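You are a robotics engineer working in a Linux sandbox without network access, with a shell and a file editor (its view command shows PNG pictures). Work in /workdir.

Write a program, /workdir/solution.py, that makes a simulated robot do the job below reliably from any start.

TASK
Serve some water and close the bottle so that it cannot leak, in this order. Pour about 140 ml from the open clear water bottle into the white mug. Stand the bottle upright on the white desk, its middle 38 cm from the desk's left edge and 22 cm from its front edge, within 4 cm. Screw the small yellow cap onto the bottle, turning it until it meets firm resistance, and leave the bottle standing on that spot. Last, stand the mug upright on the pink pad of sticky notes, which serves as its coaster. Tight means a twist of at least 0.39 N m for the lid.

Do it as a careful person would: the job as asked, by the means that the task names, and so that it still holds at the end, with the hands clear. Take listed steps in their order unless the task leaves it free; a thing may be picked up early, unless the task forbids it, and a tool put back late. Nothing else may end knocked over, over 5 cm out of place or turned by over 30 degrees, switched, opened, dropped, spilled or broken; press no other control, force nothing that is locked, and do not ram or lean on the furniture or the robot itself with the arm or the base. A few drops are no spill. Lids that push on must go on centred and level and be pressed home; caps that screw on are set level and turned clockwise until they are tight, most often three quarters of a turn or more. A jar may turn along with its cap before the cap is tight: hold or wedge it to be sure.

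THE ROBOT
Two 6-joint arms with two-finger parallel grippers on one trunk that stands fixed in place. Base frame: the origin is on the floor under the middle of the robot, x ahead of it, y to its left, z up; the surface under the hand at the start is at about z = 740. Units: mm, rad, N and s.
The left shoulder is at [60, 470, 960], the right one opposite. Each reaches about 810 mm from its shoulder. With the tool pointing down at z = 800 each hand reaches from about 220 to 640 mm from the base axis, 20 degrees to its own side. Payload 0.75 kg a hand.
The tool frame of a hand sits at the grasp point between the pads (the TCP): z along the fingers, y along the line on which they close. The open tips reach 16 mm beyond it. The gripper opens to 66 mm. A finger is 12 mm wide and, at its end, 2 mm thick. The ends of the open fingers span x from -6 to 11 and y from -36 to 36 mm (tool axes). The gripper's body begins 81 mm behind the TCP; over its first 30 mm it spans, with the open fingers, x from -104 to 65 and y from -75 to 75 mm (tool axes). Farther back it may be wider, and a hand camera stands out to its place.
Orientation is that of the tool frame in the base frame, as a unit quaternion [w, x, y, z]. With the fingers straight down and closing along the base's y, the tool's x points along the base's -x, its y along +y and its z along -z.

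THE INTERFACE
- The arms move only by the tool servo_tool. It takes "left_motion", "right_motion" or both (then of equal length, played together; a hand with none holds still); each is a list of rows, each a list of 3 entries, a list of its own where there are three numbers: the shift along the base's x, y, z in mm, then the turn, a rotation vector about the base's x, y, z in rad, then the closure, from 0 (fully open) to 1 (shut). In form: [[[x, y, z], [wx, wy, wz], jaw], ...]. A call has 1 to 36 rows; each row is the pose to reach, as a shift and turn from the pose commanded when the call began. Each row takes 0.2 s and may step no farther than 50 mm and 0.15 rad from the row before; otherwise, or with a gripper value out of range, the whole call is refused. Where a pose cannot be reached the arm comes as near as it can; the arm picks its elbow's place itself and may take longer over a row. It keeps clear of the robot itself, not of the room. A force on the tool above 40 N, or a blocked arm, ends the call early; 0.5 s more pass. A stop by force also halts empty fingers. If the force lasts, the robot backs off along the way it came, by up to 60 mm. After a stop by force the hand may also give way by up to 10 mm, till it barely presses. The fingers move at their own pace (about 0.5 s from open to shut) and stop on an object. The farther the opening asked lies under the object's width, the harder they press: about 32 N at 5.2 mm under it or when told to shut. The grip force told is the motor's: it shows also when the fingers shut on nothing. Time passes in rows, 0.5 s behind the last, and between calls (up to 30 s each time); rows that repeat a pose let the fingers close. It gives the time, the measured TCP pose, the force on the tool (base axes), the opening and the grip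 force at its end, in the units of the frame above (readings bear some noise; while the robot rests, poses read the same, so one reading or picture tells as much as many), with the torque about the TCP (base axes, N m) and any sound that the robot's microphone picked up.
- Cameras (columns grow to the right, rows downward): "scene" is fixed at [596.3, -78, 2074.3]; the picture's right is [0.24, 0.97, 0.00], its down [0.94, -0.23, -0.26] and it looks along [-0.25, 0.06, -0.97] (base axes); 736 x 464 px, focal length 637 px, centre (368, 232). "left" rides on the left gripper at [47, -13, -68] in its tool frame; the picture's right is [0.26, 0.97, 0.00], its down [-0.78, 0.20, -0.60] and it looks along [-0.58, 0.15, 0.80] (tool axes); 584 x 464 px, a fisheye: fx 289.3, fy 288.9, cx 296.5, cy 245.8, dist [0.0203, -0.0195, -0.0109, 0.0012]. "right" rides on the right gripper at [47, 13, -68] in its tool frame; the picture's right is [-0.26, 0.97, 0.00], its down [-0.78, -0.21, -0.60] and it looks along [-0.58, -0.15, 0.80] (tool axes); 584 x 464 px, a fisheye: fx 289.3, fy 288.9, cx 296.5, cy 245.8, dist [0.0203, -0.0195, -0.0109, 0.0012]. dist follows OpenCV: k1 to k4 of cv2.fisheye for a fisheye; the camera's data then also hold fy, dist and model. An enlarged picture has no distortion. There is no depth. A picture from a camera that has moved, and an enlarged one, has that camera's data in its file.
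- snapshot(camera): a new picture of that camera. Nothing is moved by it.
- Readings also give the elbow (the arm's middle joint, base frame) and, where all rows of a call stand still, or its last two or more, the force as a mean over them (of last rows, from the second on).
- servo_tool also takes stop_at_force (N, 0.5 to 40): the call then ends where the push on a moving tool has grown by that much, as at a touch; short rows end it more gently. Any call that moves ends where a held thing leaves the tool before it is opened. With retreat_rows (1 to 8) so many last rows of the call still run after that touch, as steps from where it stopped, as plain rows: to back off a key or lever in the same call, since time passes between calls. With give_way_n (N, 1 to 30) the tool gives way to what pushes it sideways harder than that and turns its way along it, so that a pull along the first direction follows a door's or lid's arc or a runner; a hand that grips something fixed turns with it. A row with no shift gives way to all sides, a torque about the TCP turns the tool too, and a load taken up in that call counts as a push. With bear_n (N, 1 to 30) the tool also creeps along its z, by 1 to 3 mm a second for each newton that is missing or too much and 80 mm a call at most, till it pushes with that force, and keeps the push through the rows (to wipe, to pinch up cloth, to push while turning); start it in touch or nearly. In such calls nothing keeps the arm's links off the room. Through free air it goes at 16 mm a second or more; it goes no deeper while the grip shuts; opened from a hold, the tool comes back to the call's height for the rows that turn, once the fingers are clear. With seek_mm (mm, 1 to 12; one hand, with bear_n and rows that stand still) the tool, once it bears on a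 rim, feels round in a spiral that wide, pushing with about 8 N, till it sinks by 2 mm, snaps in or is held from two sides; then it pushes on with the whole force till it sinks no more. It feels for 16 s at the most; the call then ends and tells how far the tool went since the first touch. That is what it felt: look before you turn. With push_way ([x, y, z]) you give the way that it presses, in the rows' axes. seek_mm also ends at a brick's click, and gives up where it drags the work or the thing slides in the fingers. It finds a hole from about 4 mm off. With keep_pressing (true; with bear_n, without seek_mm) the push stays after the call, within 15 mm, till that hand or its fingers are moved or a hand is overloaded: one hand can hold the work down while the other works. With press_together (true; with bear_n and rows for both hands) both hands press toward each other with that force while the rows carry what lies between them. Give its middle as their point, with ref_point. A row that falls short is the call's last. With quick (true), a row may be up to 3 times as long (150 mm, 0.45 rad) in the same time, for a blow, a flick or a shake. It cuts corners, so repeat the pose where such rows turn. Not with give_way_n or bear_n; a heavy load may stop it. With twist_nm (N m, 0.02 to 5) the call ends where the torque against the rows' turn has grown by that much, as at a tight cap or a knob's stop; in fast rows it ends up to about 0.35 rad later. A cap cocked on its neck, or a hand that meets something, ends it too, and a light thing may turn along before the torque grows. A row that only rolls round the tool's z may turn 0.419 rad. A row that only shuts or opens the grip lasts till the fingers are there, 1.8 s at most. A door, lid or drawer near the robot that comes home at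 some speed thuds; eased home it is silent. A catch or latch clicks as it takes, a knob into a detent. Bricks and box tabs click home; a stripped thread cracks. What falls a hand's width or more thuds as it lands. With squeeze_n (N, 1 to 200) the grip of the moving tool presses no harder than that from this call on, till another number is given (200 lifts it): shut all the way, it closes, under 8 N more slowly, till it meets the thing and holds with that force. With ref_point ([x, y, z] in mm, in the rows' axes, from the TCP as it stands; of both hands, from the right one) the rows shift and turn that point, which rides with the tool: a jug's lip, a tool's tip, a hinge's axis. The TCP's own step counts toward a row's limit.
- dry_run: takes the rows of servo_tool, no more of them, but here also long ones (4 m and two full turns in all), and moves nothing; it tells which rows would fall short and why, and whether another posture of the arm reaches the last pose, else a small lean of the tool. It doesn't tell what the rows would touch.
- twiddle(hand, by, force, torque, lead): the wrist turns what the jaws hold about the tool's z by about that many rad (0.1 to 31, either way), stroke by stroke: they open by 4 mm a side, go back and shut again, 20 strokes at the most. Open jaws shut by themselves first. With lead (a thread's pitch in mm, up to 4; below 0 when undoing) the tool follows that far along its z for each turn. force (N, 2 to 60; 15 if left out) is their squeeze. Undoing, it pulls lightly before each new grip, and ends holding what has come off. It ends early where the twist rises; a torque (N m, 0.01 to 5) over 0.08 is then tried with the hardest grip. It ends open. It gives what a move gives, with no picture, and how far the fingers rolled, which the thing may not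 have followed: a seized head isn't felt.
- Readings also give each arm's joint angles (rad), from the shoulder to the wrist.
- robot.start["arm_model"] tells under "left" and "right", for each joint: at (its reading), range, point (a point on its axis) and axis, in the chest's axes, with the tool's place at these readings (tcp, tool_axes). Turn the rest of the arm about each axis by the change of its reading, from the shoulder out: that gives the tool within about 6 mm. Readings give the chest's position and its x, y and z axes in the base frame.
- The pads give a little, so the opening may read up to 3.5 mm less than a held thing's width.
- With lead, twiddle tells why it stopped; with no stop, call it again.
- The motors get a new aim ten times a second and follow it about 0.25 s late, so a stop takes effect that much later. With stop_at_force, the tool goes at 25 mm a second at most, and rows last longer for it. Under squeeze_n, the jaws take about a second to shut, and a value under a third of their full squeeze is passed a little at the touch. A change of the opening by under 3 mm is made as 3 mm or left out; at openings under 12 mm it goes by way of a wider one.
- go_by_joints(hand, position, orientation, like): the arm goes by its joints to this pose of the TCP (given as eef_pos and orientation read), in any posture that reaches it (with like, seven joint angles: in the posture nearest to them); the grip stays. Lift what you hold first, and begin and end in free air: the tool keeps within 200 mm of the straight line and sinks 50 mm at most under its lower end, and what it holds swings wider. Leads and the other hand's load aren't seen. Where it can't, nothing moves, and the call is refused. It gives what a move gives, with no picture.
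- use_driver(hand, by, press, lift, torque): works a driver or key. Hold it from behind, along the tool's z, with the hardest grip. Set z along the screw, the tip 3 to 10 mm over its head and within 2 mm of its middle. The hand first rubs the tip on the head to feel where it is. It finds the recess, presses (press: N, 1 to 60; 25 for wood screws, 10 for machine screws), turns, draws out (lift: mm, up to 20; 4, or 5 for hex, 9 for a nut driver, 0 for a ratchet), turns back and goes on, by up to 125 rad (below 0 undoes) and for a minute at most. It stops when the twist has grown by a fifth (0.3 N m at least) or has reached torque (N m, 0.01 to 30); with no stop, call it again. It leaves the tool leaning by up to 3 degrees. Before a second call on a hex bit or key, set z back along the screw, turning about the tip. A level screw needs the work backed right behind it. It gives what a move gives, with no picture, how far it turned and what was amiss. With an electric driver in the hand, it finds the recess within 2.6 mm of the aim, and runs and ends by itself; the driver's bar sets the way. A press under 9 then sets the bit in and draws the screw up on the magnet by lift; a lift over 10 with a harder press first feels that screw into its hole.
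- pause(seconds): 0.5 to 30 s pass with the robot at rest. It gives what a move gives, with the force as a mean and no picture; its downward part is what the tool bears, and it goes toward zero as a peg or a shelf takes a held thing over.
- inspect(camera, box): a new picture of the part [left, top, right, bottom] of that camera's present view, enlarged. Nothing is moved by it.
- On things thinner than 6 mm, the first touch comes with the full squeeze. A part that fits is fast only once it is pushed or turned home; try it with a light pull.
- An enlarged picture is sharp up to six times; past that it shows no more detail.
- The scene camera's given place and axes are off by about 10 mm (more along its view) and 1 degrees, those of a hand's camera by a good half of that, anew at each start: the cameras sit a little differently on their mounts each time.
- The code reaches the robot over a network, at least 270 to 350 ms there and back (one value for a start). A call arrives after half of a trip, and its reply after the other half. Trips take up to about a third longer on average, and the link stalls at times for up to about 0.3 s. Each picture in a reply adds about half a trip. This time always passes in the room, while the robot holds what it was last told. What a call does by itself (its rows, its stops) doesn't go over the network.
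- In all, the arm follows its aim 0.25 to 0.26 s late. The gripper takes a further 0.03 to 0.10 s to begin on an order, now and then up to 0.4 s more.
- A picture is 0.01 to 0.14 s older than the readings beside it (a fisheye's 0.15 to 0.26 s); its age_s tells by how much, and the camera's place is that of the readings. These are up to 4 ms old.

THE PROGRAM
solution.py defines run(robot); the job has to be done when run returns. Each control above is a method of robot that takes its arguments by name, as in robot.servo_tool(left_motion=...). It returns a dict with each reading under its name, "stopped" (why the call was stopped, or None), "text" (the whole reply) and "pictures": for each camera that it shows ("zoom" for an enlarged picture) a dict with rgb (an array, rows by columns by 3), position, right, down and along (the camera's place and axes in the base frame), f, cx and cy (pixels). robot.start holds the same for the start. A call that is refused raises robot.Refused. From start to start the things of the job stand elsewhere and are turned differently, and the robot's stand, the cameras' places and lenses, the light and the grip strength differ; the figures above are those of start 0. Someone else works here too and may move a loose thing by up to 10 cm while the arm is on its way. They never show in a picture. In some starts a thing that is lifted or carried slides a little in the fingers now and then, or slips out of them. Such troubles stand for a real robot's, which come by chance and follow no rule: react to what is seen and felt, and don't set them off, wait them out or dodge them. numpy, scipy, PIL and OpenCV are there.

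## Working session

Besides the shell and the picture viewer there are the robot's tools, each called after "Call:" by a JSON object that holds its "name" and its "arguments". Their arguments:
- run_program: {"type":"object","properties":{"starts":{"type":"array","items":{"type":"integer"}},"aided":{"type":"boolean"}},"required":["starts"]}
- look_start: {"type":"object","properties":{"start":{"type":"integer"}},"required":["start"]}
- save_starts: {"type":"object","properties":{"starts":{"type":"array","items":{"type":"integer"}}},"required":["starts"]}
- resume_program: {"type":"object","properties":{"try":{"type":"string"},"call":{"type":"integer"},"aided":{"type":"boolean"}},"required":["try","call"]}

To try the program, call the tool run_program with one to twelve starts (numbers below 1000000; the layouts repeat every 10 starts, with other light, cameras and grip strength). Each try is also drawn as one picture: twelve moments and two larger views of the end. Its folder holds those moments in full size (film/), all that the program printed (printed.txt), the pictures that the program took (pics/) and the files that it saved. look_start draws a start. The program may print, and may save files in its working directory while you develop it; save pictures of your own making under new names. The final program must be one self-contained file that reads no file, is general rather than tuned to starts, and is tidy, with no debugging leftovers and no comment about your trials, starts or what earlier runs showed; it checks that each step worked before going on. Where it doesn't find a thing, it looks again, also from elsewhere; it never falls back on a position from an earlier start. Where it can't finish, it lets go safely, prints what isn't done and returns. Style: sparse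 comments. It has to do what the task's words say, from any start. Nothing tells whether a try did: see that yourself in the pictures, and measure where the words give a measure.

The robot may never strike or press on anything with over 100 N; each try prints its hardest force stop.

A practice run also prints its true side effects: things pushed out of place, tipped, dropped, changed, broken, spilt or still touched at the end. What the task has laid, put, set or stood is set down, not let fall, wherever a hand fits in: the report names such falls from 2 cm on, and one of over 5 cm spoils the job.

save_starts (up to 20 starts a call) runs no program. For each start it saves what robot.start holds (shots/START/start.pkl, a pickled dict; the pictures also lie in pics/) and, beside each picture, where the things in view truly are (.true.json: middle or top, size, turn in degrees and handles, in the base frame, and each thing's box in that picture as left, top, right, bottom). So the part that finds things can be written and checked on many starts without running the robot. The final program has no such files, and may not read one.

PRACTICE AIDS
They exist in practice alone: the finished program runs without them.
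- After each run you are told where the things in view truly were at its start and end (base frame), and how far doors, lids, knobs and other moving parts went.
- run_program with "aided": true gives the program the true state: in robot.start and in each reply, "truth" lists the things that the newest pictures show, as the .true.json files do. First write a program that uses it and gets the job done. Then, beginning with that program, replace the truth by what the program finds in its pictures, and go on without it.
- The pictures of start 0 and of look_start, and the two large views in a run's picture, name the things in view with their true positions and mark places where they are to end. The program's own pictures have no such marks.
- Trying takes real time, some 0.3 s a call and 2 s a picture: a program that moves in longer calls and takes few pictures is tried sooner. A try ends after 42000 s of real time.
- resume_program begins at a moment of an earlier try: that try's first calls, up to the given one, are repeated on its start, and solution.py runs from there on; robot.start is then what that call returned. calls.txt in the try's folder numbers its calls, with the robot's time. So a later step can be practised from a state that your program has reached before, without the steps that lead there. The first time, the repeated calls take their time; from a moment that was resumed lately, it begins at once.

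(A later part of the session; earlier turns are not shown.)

View /tmp/m0.png

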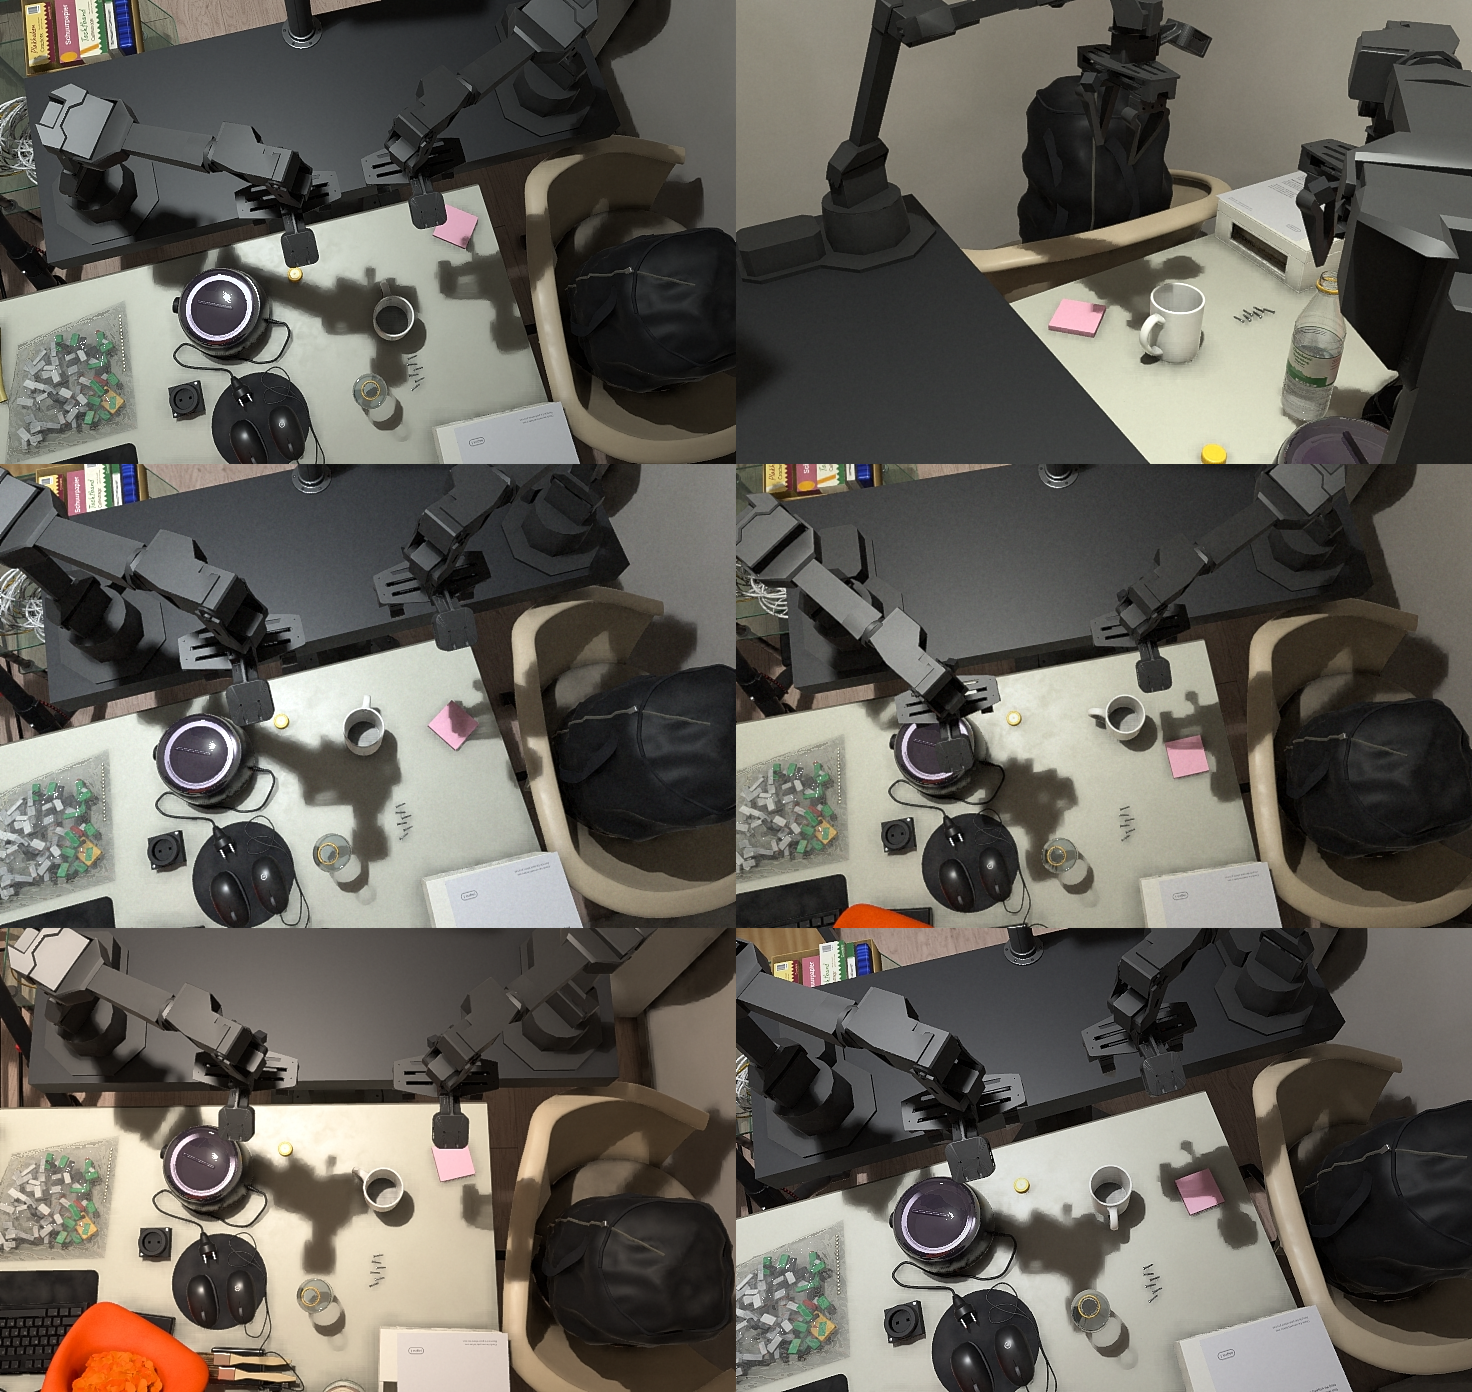

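View /tmp/m1.png

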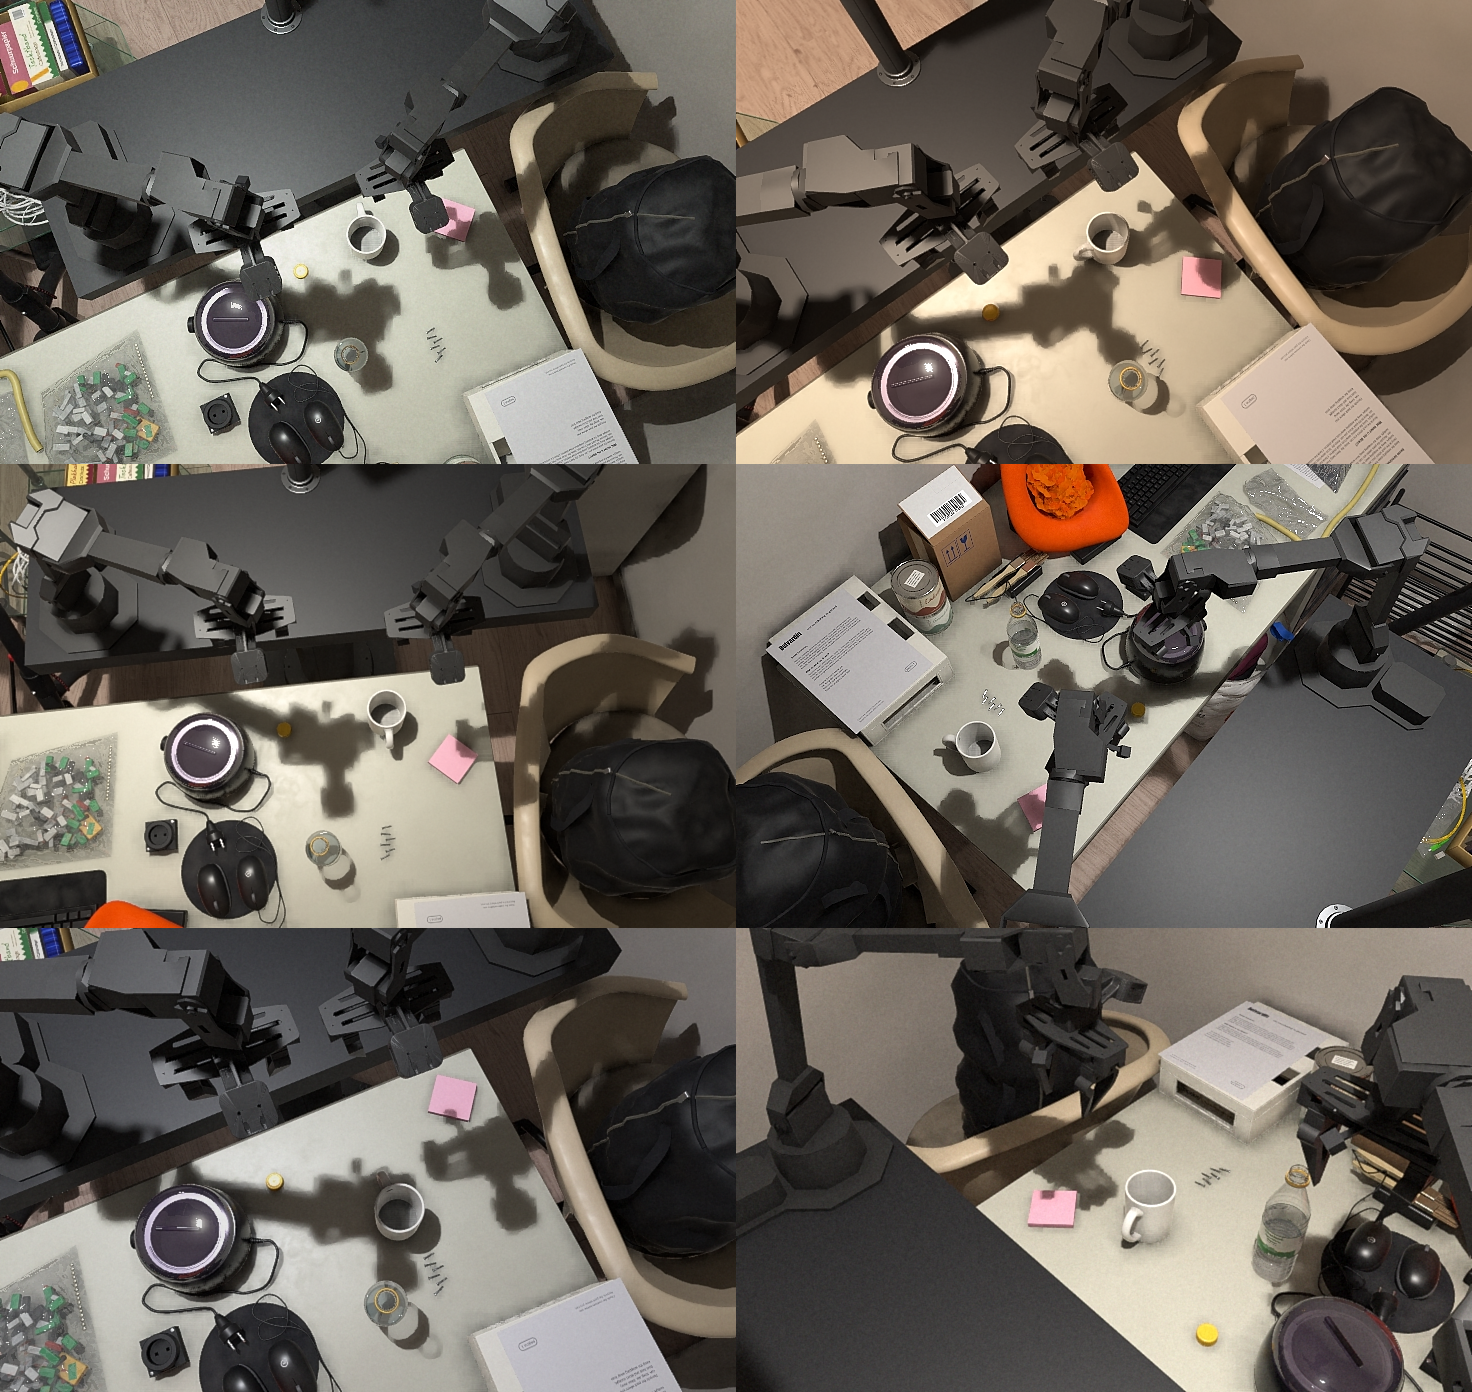

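```bash
cd /workdir; cat > cam.py <<'E'
import numpy as np, cv2, pickle, json
def load(s): return pickle.load(open(f'/workdir/shots/{s}/start.pkl','rb'))
def truth(s):
    T={}
    for c in ['scene','left','right']:
        for t in json.load(open(f'/workdir/shots/{s}/pics/000_{c}.true.json'))['things']:
            T.setdefault(t['name'],t)
    return T
def proj(p,P):
    P=np.atleast_2d(P)-p['position']
    x,y,z=P@p['right'],P@p['down'],P@p['along']
    if p.get('model')=='fisheye':
        r=np.hypot(x,y)+1e-9; t=np.arctan2(r,z); k=p['dist']
        td=t*(1+k[0]*t**2+k[1]*t**4+k[2]*t**6+k[3]*t**8)
        return np.c_[p['cx']+p['f']*td*x/r,p['cy']+p['fy']*td*y/r]
    return np.c_[p['cx']+p['f']*x/z,p['cy']+p['f']*y/z]
def ortho(p,z=740,x0=150,x1=850,y0=-450,y1=400,res=1.):
    xs=np.arange(x1,x0,-res); ys=np.arange(y1,y0,-res)
    X,Y=np.meshgrid(xs,ys,indexing='ij')
    uv=proj(p,np.c_[X.ravel(),Y.ravel(),np.full(X.size,z)]).astype(np.float32)
    return cv2.remap(p['rgb'],uv[:,0].reshape(X.shape),uv[:,1].reshape(X.shape),cv2.INTER_LINEAR)
E
python3 -c "
from cam import *
ims=[]
for s in [0,1,4,9]:
    d=load(s);T=truth(s)
    im=ortho(d['pictures']['scene']).copy()
    l=T['lid']['centre']; fx=l[0]-80; ly=l[1]+410
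    cv2.line(im,(0,int(850-fx)),(850,int(850-fx)),(255,0,0));cv2.line(im,(int(400-ly),0),(int(400-ly),700),(255,0,0))
    for n in ['lid','mug','sticky notes','water bottle']:
        c=T[n]['centre'];cv2.circle(im,(int(400-c[1]),int(850-c[0])),3,(0,0,255),-1)
    ims.append(im)
cv2.imwrite('/tmp/a.png',np.vstack([np.hstack(ims[:2]),np.hstack(ims[2:])])[...,::-1])
"
```

```text
(no output)
```

View /tmp/a.png

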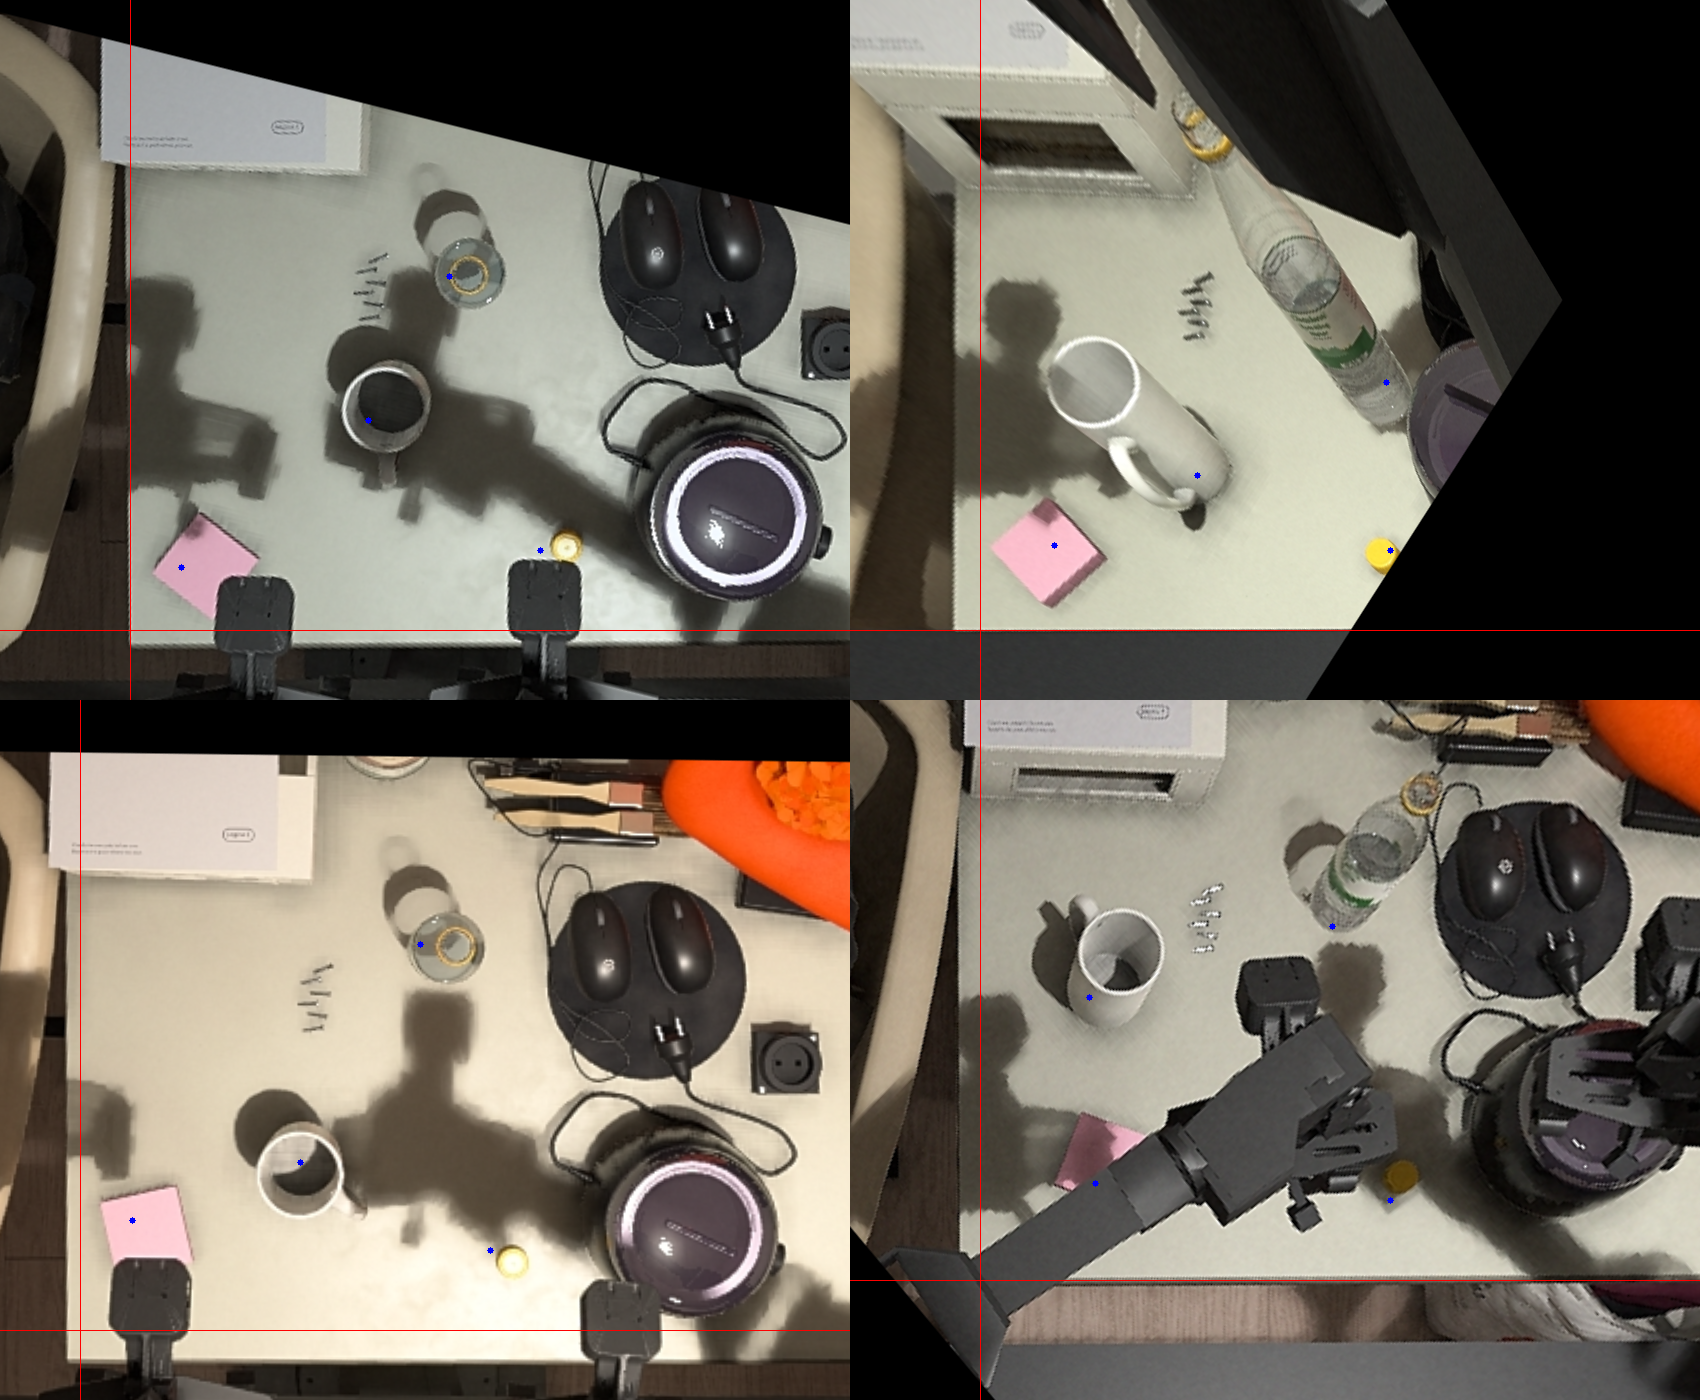

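Call:
{"name": "look_start", "arguments": {"start": 9}}

```text
time: 0.0
left_eef_pos: [275.3, 91.2, 1057.5]
left_orientation: [-0.004, 0.0, 1.0, 0.007]
left_contact_force: [0.0, -0.1, 0.4]
left_torque: [-0.02, -0.02, 0.0]
left_grip_width: 66.0
left_grip_force: 0.0
left_joint angles: [1.054, 0.279, 0.0, 1.208, 0.002, 1.67, 1.052]
left_elbow: [128.9, 347.8, 1232.0]
right_eef_pos: [316.7, -158.6, 1058.5]
right_orientation: [-0.004, 0.0, 1.0, -0.005]
right_contact_force: [0.3, 0.9, 0.3]
right_torque: [0.03, -0.03, 0.01]
right_grip_width: 66.0
right_grip_force: 0.0
right_joint angles: [0.881, 0.161, 0.0, 1.372, 0.0, 1.623, 0.88]
right_elbow: [127.9, -387.9, 1247.0]
chest position: [0.1, -0.3, 959.9]
chest axes: [[1.0, 0.0, 0.0], [0.0, 1.0, 0.0], [0.0, 0.0, 1.0]]
pictures: runs/002_start9/pics/000_scene.png, runs/002_start9/pics/000_right.png, runs/002_start9/pics/000_left.png
```

View /workdir/runs/002_start9/pics/000_scene.png

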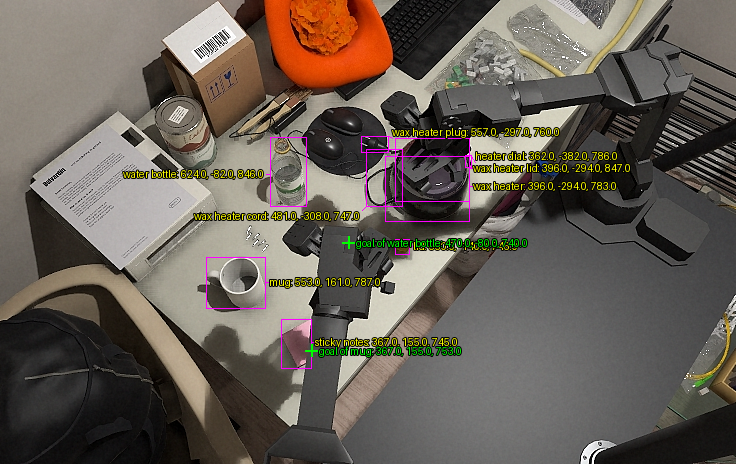

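```bash
cd /workdir; python3 -c "
from PIL import Image
W=Image.new('RGB',(584*3,464*3))
for i,s in enumerate([1,3,6,9,14,19]):
    pass
ims=[(1,'left'),(1,'right'),(3,'left'),(3,'right'),(6,'left'),(6,'right'),(9,'left'),(9,'right'),(14,'left')]
for i,(s,c) in enumerate(ims):
    W.paste(Image.open(f'shots/{s}/pics/000_{c}.png'),((i%3)*584,(i//3)*464))
W.save('/tmp/m0.png')
W=Image.new('RGB',(736*2,464*2))
for i,s in enumerate([12,14,18,19]):
    W.paste(Image.open(f'shots/{s}/pics/000_scene.png'),((i%2)*736,(i//2)*464))
W.save(f'/tmp/m1.png')
"
```

```text
(no output)
```

View /tmp/m0.png

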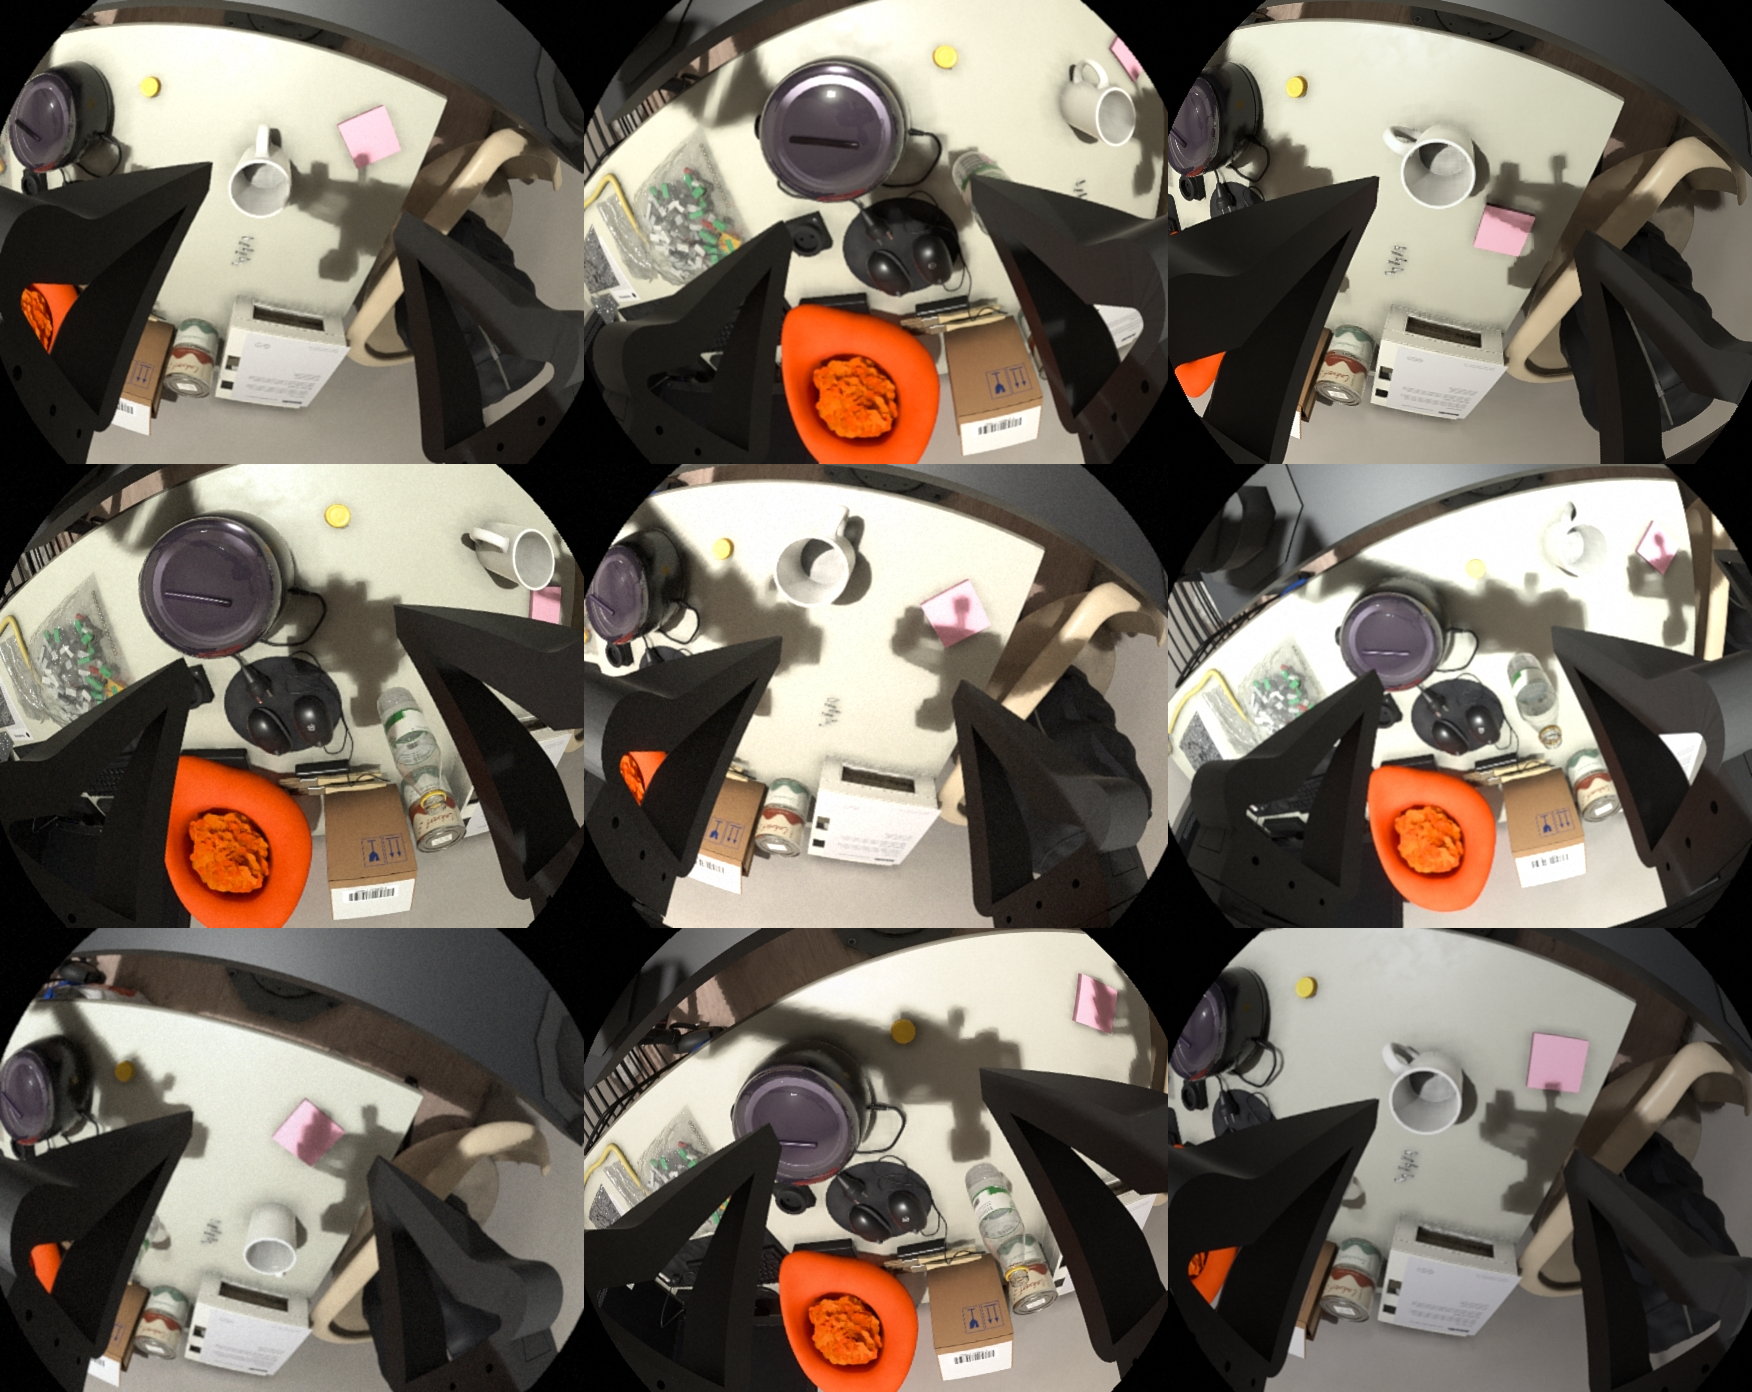

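View /tmp/m1.png

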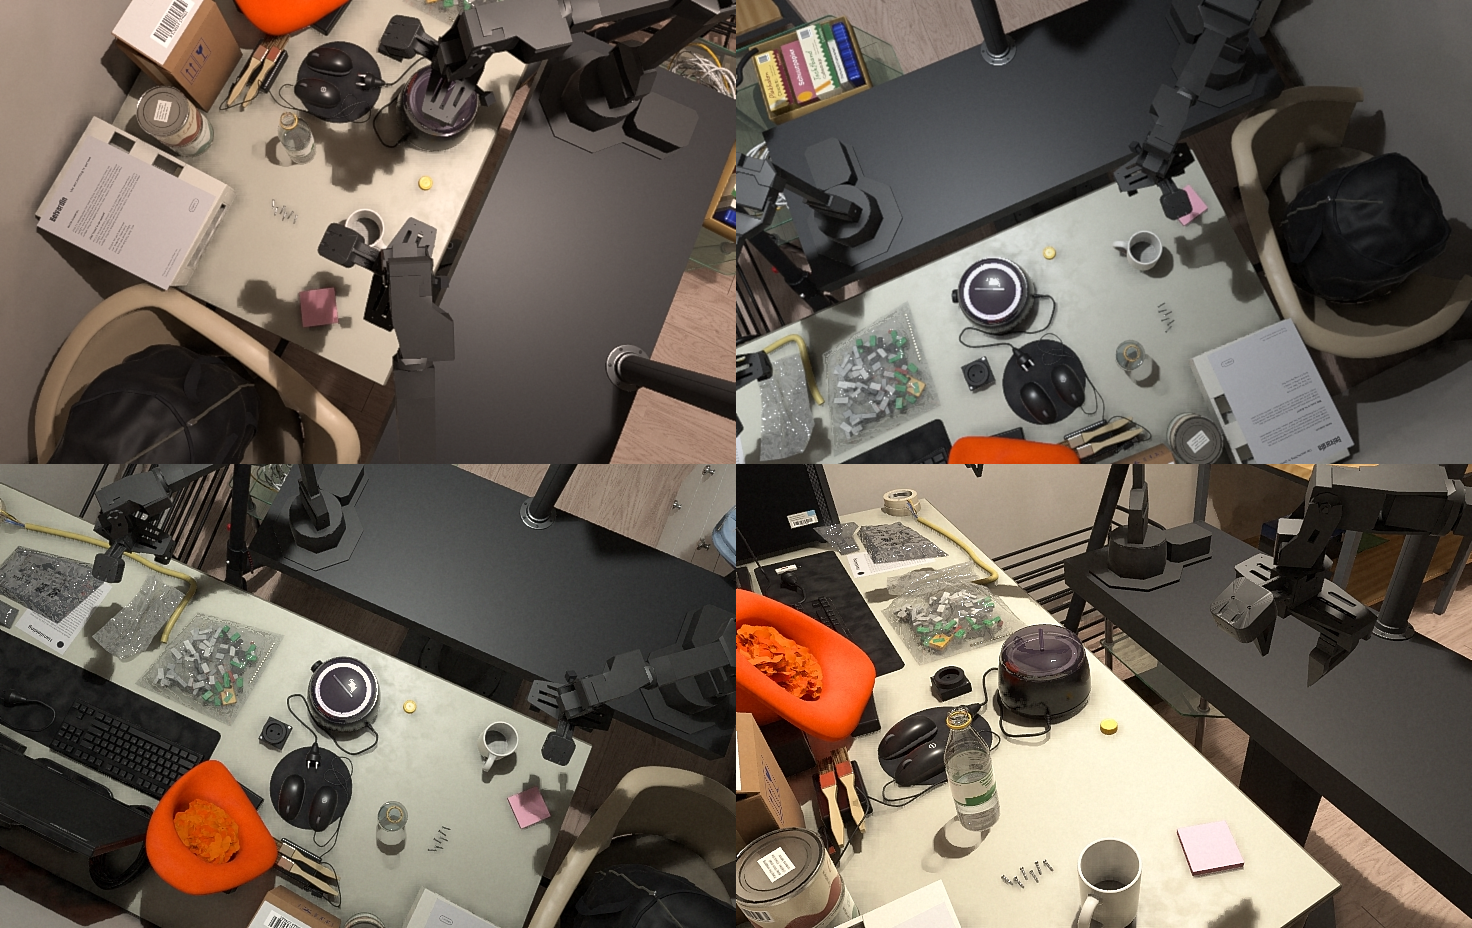

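```bash
mkdir -p /workdir/dev; cd /workdir; cat > dev/kin.py <<'E'
import math
import time
import pickle

import cv2
import numpy as np
from scipy.optimize import least_squares
from scipy.spatial.transform import Rotation as Rot

UP = np.array([0.0, 0.0, 1.0])
JOINTS = [0, 1, 3, 4, 5, 6]


def unit(v):
    v = np.asarray(v, float)
    return v / (np.linalg.norm(v, axis=-1, keepdims=True) + 1e-12)


def rot(w):
    return cv2.Rodrigues(np.asarray(w, float))[0]


def log(R):
    return Rot.from_matrix(R).as_rotvec()


def heading(a):
    return np.array([math.cos(a), math.sin(a), 0.0])


def tool_axes(azimuth, pitch, roll=0.0):
    """Tool frame pointing along the azimuth and down by pitch, camera underneath at roll 0."""
    z = heading(azimuth) * math.cos(pitch) - UP * math.sin(pitch)
    y = heading(azimuth + math.pi / 2)
    return np.column_stack([np.cross(y, z), y, z]) @ rot([0, 0, roll])


class Chain:
    def __init__(self, start, side):
        m = start["arm_model"][side]
        C = np.array(start["chest axes"], float).T
        o = np.array(start["chest position"], float)
        self.at = np.array(m["at"])[JOINTS]
        self.axis = unit(np.array(m["axis"])[JOINTS] @ C.T)
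        self.point = np.array(m["point"])[JOINTS] @ C.T + o
        self.lo, self.hi = np.array(m["range"])[JOINTS].T
        self.tcp = C @ np.array(m["tcp"]) + o
        self.R0 = Rot.from_matrix(C @ np.array(m["tool_axes"]).T).as_matrix()
        self.shoulder = self.point[1]

    def frames(self, q):
        R, t = np.eye(3), np.zeros(3)
        axes, points = np.empty((6, 3)), np.empty((6, 3))
        for i in range(6):
            axes[i], points[i] = R @ self.axis[i], R @ self.point[i] + t
            R = R @ rot(self.axis[i] * (q[i] - self.at[i]))
            t = points[i] - R @ self.point[i]
        return R @ self.tcp + t, R @ self.R0, axes, points

    def fk(self, q):
        return self.frames(q)[:2]

    def ik(self, p, R, q):
        q = np.array(q, float)
        for _ in range(60):
            p1, R1, axes, points = self.frames(q)
            e = np.r_[p - p1, 200 * log(R @ R1.T)]
            if np.linalg.norm(e) < 0.02:
                return q
            J = np.hstack([np.cross(axes, p1 - points), 200 * axes]).T
            d = J.T @ np.linalg.solve(J @ J.T + 4 * np.eye(6), e)
            q = np.clip(q + d * min(1, 0.3 / np.abs(d).max()), self.lo, self.hi)
        return None
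E
cat > dev/basic.py <<'E'

class Bot:
    def __init__(self, robot):
        self.robot = robot
        self.last = robot.start
        self.chain = {s: Chain(robot.start, s) for s in ("left", "right")}
        self.jaw = {"left": 0.0, "right": 0.0}
        self.rec = []
        self.state = dict(robot.start)

    def call(self, name, **kw):
        t = time.time()
        r = getattr(self.robot, name)(**kw)
        self.state.update({k: v for k, v in r.items() if k not in ('pictures', 'truth')})
        self.last = r
        self.rec.append((name, kw, r))
        return r

    def pose(self, s):
        w, x, y, z = self.state[s + "_orientation"]
        return np.array(self.state[s + "_eef_pos"]), Rot.from_quat([x, y, z, w]).as_matrix()

    def q(self, s):
        return np.array(self.state[s + "_joint angles"])[JOINTS]

    def move(self, s, p=None, R=None, jaw=None, step=30, turn=0.12, hold=1, **kw):
        p0, R0 = self.pose(s)
        d = np.zeros(3) if p is None else np.asarray(p, float) - p0
        w = np.zeros(3) if R is None else log(R @ R0.T)
        if jaw is not None:
            self.jaw[s] = jaw
        n = int(max(1, math.ceil(np.linalg.norm(d) / step), math.ceil(np.linalg.norm(w) / turn)))
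        rows = [[list(d * min(i, n) / n), list(w * min(i, n) / n), self.jaw[s]] for i in range(1, n + 1 + hold)]
        return self.call("servo_tool", **{s + "_motion": rows}, **kw)

    def joints(self, s, p, R, seed):
        q = self.chain[s].ik(np.asarray(p, float), R, seed)
        x, y, z, w = Rot.from_matrix(R).as_quat()
        like = np.insert(q, 2, 0.0)
        return self.call("go_by_joints", hand=s, position=list(map(float, p)), orientation=[w, x, y, z], like=list(like))

    def save(self, name='rec.pkl'):
        pickle.dump((self.robot.start, self.rec), open(name, 'wb'))
E
cat > dev/e1.py <<'E'

def run(robot):
    b = Bot(robot)
    try:
        T = {t['name']: t for t in robot.start['truth']} if isinstance(robot.start['truth'], list) else robot.start['truth']
        print(type(robot.start['truth']), str(robot.start['truth'])[:600])
        t = time.time()
        r = b.move('left', [300, 250, 1100])
        print(time.time() - t, r['text'], r.keys(), list(r['pictures']))
        r = b.call('snapshot', camera='left')
        print(time.time() - t, r['text'], r.keys(), list(r['pictures']))
        r = b.call('inspect', camera='scene', box=[310, 330, 430, 450])
        print(time.time() - t, r['text'], {k: (v if k != 'rgb' else v.shape) for k, v in r['pictures']['zoom'].items()}, str(r.get('truth'))[:600])
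        r = b.call('inspect', camera='right', box=[330, 220, 470, 380])
        print(time.time() - t, r['text'], {k: (v if k != 'rgb' else v.shape) for k, v in r['pictures']['zoom'].items()})
        r = b.call('dry_run', right_motion=[[[500, 0, 0], [0, 0, 0], 0]])
        print(r['text'])
        D = math.radians
        r = b.joints('right', [450, -100, 930], tool_axes(D(22), D(20)), [0.8, 0, 1.6, 0, -0.5, 0])
        print(time.time() - t, r['text'])
        b.call('snapshot', camera='right')
        b.call('inspect', camera='right', box=[150, 20, 450, 440])
        r = b.joints('left', [400, 150, 950], tool_axes(D(-50), D(35)), [0.8, 0, 1.6, 0, -0.5, 0])
        print(time.time() - t, r['text'])
        b.call('snapshot', camera='left')
        b.call('inspect', camera='left', box=[150, 20, 450, 440])
        b.call('snapshot', camera='scene')
    finally:
        b.save()
E
cat dev/kin.py dev/basic.py dev/e1.py > solution.py; python3 -c "
import sys;sys.path.insert(0,'dev')
from kin import *
from cam import load
np.set_printoptions(precision=3,suppress=True)
d=load(0);c=Chain(d,'right');D=math.radians
print(c.ik(np.array([450,-100,930.]), tool_axes(D(22), D(20)), [0.8, 0, 1.6, 0, -0.5, 0]))
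c=Chain(d,'left');print(c.ik(np.array([400,150,950.]), tool_axes(D(-50), D(35)), [0.8, 0, 1.6, 0, -0.5, 0]))
for s in [1,5,14]:
  e=load(s);print(c.fk(np.array(e['left_joint angles'])[JOINTS]),e['left_eef_pos'],e['left_orientation'])
print(c.frames(np.zeros(6)))
c=Chain(d,'right');print(c.frames(np.zeros(6)))
"
```

```text
[ 0.946  0.373  2.018  0.964 -0.655 -0.64 ]
[ 0.692  0.05   2.215 -1.103 -0.165  0.992]
(array([ 283.492,   61.863, 1094.038]), array([[-1.   ,  0.001, -0.008],
       [ 0.001,  1.   ,  0.016],
       [ 0.008,  0.016, -1.   ]])) [283.6, 61.8, 1094.6] [-0.003, 0.0, 1.0, 0.007]
(array([ 275.189,   91.306, 1057.254]), array([[-1.   ,  0.001, -0.011],
       [ 0.001,  1.   ,  0.011],
       [ 0.011,  0.011, -1.   ]])) [275.2, 91.3, 1057.8] [-0.005, 0.0, 1.0, 0.005]
(array([ 320.819,  150.115, 1059.475]), array([[-1.   , -0.001, -0.006],
       [-0.001,  1.   ,  0.008],
       [ 0.006,  0.008, -1.   ]])) [321.2, 150.4, 1059.0] [-0.003, 0.0, 1.0, 0.004]
(array([ 119.573,  470.104, 1759.697]), array([[ 1.   ,  0.001, -0.001],
       [-0.001,  1.   ,  0.   ],
       [ 0.001, -0.   ,  1.   ]]), array([[ 0.,  0., -1.],
       [ 0.,  1.,  0.],
       [ 0.,  1.,  0.],
       [ 0., -0., -1.],
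       [ 0.,  1., -0.],
       [ 0., -0., -1.]]), array([[  60.094,  470.088,  911.9  ],
       [  60.094,  470.088,  960.   ],
       [ 119.662,  470.099, 1259.949],
       [ 119.662,  470.062, 1459.961],
       [ 119.613,  470.043, 1559.979],
       [ 119.596,  470.142, 1664.688]]))
(array([ 119.326, -469.848, 1759.676]), array([[ 1.   , -0.001, -0.001],
       [ 0.001,  1.   ,  0.   ],
       [ 0.001, -0.   ,  1.   ]]), array([[ 0.,  0.,  1.],
       [ 0.,  1.,  0.],
       [ 0.,  1.,  0.],
       [ 0.,  0.,  1.],
       [ 0.,  1., -0.],
       [ 0.,  0.,  1.]]), array([[  59.906, -469.912,  912.   ],
       [  59.906, -469.912,  960.   ],
       [ 119.453, -469.909, 1260.002],
       [ 119.491, -469.913, 1460.019],
       [ 119.494, -469.897, 1559.961],
       [ 119.463, -469.885, 1664.669]]))
```

Call:
{"name": "run_program", "arguments": {"starts": [0], "aided": true}}

```text
start 0: the program ran to its end; ended at 14 s after 12 calls; force stops 0; side effects: none; picture: runs/003_start0/film.png
truly, at the start (base frame, mm): water bottle middle [574.0, -49.0, 846.0], turned 119.0 degrees; mug middle [430.0, 32.0, 787.0], turned -179.0 degrees; white desk top top [580.0, -550.0, 740.0], turned -90.0 degrees; sticky notes middle [283.0, 219.0, 745.0], turned 142.0 degrees; wax heater lid middle [346.0, -294.0, 847.0], turned -90.0 degrees; lid middle [300.0, -140.0, 746.0], turned -90.0 degrees; wax heater middle [346.0, -294.0, 783.0], turned -90.0 degrees; heater dial middle [312.0, -382.0, 786.0], turned to 0.0 degrees (shut 0.0, open 240.0); wax heater cord middle [431.0, -308.0, 747.0]
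truly, at the end (base frame, mm): water bottle middle [574.0, -49.0, 846.0], turned 119.0 degrees; mug middle [430.0, 32.0, 787.0], turned -179.0 degrees; white desk top top [580.0, -550.0, 740.0], turned -90.0 degrees; sticky notes middle [283.0, 219.0, 745.0], turned 142.0 degrees; wax heater lid middle [346.0, -294.0, 847.0], turned -90.0 degrees; lid middle [300.0, -140.0, 746.0], turned -90.0 degrees; screw middle [528.0, 55.0, 742.0], turned -83.0 degrees; screw middle [542.0, 51.0, 742.0], turned -100.0 degrees; screw middle [563.0, 48.0, 742.0], turned -95.0 degrees; mouse middle [608.0, -226.0, 761.0], turned -82.0 degrees; screw middle [553.0, 60.0, 742.0], turned -88.0 degrees; mouse cord middle [630.0, -186.0, 752.0]; wax heater plug middle [506.0, -297.0, 760.0], turned -72.0 degrees; screw middle [587.0, 45.0, 742.0], turned -70.0 degrees; screw middle [575.0, 57.0, 742.0], turned -80.0 degrees; wax heater middle [346.0, -294.0, 783.0], turned -90.0 degrees
truly, parts that move: heater dial turns from 0 (shut) to 240 (open) degrees: 0 at the start, 0 to 0 on the way, 0 at the end
6.0], 'size': [64.0, 64.0, 213.0], 'yaw': 119.0, 'tilt': 0, 'foot_top_z': [740.0, 953.0]}, {'name': 'mug', 'centre': [430.0, 32.0, 787.0], 'size': [116.0, 78.0, 95.0], 'yaw': -179.0, 'tilt': 0, 'foot_top_z': [740.0, 835.0], 'handles': [[377.0, 31.0, 795.0]]}, {'name': 'white desk top', 'top': [580.0, -550.0, 740.0], 'size': [1640.0, 720.0], 'yaw': -90.0}, {'name': 'sticky notes', 'centre': [283.0, 219.0, 745.0], 'size': [76.0, 76.0, 10.0], 'yaw': 142.0, 'tilt': 0, 'foot_top_z': [740.0, 750.0]}, {'name': 'wax heater lid', 'centre': [346.0, -2
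5.203694820404053 2.97 times; it has an f, cx and cy of its own {'position': array([ 225.4,  -83.3, 1167.2]), 'right': array([ 0.2563,  0.9665, -0.011 ]), 'down': array([ 0.7781, -0.1995,  0.5956]), 'along': array([ 0.5735, -0.1612, -0.8032]), 'f': 859.8, 'cx': -78.9, 'cy': 87.3, 'age_s': 0.196, 'rgb': (584, 584, 3)}
right hand would fall short: row 1 (row 1: joint 5 at its end (1 is at the shoulder); short by 381.0 mm and 0.0 rad; no clear posture reaches the last pose from here)
8.969979047775269 time: 8.1
left_eef_pos: [301.1, 250.1, 1101.5]
left_orientation: [-0.008, 0.0, 1.0, 0.007]
left_contact_force: [8.8, -10.3, 8.0]
left_torque: [0.36, 0.26, 0.05]
left_grip_width: 65.9
left_grip_force: 0.1
left_joint angles: [0.738, -0.089, 0.0, 1.536, 0.002, 1.716, 0.738]
left_elbow: [84.1, 447.9, 1264.0]
right_eef_pos: [448.7, -98.0, 928.1]
right_orientation: [0.56, -0.157, 0.805, 0.114]
right_contact_force: [2.1, 1.7, 5.8]
right_torque: [-0.05, 0.24, 0.2]
right_grip_width: 65.9
right_grip_force: 0.0
right_joint angles: [0.948, 0.375, 0.0, 2.018, 0.956, -0.649, -0.628]
right_elbow: [156.9, -336.0, 1217.1]
chest position: [-0.0, 0.1, 960.0]
chest axes: [[1.0, 0.0, 0.0], [0.0, 1.0, 0.0], [0.0, 0.0, 1.0]]
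14.132122993469238 time: 12.4
left_eef_pos: [400.2, 150.0, 948.6]
left_orientation: [0.416, 0.375, 0.805, -0.194]
left_contact_force: [-1.8, -2.5, 2.9]
left_torque: [0.27, 0.0, 0.33]
left_grip_width: 65.9
left_grip_force: 0.2
left_joint angles: [0.693, 0.054, 0.0, 2.213, -1.122, -0.162, 1.014]
left_elbow: [118.0, 422.0, 1256.0]
right_eef_pos: [448.2, -99.0, 927.1]
right_orientation: [0.56, -0.158, 0.806, 0.113]
right_contact_force: [1.0, 2.4, 4.7]
right_torque: [0.02, 0.33, 0.13]
right_grip_width: 65.9
right_grip_force: 0.3
right_joint angles: [0.948, 0.375, 0.0, 2.021, 0.956, -0.651, -0.628]
right_elbow: [156.9, -336.0, 1217.1]
chest position: [-0.0, 0.1, 960.0]
chest axes: [[1.0, 0.0, 0.0], [0.0, 1.0, 0.0], [0.0, 0.0, 1.0]]
```

```bash
cd /workdir/runs/003_start0; ls . pics; cat calls.txt | cut -c1-200; cut -c1-420 printed.txt | sed -n 2,48p | grep -v -E "^(right_|chest|left_elb)"
```

```text
.:
calls.txt
film
film.png
pics
printed.txt
rec.pkl
solution.py

pics:
000_left.json
000_left.png
000_right.json
000_right.png
000_scene.json
000_scene.png
002_left.json
002_left.png
003_zoom.json
003_zoom.png
004_zoom.json
004_zoom.png
008_right.json
008_right.png
009_zoom.json
009_zoom.png
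011_left.json
011_left.png
012_zoom.json
012_zoom.png
014_scene.json
014_scene.png
1 2.1 s servo_tool
2 2.5 s snapshot
3 3.1 s inspect
4 3.7 s inspect
5 4.2 s dry_run
6 8.1 s go_by_joints
7 8.5 s snapshot
8 9.1 s inspect
9 12.4 s go_by_joints
10 12.8 s snapshot
11 13.4 s inspect
12 14.0 s snapshot
1.8658108711242676 time: 2.1
left_eef_pos: [301.1, 250.1, 1101.6]
left_orientation: [-0.008, 0.0, 1.0, 0.007]
left_contact_force: [8.6, -8.9, 7.9]
left_torque: [0.35, 0.25, 0.02]
left_grip_width: 65.9
left_grip_force: 0.1
left_joint angles: [0.738, -0.089, 0.0, 1.534, 0.002, 1.716, 0.738]
left joints allow a turn about the tool's z of: [3.665, -2.269]
2.828005075454712 taken dict_keys(['stopped', 'text', 'taken', 'truth', 'pictures']) ['left']
3.897822618484497 3.87 times; it has an f, cx and cy of its own {'position': array([ 596.3,  -78. , 2074.3]), 'right': array([0.2424, 0.9702, 0.    ]), 'down': array([ 0.9376, -0.2343, -0.2568]), 'along': array([-0.2491,  0.0622, -0.9665]), 'f': 2464.7, 'cx': 360.3, 'cy': -378.9, 'age_s': 0.082, 'rgb': (464, 736, 3)} [{'name': 'water bottle', 'centre': [574.0, -49.0, 846.0], 'size': [64.0, 64.0, 213.0], 'yaw': 119.0,
5.203694820404053 2.97 times; it has an f, cx and cy of its own {'position': array([ 225.4,  -83.3, 1167.2]), 'right': array([ 0.2563,  0.9665, -0.011 ]), 'down': array([ 0.7781, -0.1995,  0.5956]), 'along': array([ 0.5735, -0.1612, -0.8032]), 'f': 859.8, 'cx': -78.9, 'cy': 87.3, 'age_s': 0.196, 'rgb': (584, 584, 3)}
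right hand would fall short: row 1 (row 1: joint 5 at its end (1 is at the shoulder); short by 381.0 mm and 0.0 rad; no clear posture reaches the last pose from here)
8.969979047775269 time: 8.1
left_eef_pos: [301.1, 250.1, 1101.5]
left_orientation: [-0.008, 0.0, 1.0, 0.007]
left_contact_force: [8.8, -10.3, 8.0]
left_torque: [0.36, 0.26, 0.05]
left_grip_width: 65.9
left_grip_force: 0.1
left_joint angles: [0.738, -0.089, 0.0, 1.536, 0.002, 1.716, 0.738]
14.132122993469238 time: 12.4
left_eef_pos: [400.2, 150.0, 948.6]
left_orientation: [0.416, 0.375, 0.805, -0.194]
left_contact_force: [-1.8, -2.5, 2.9]
```

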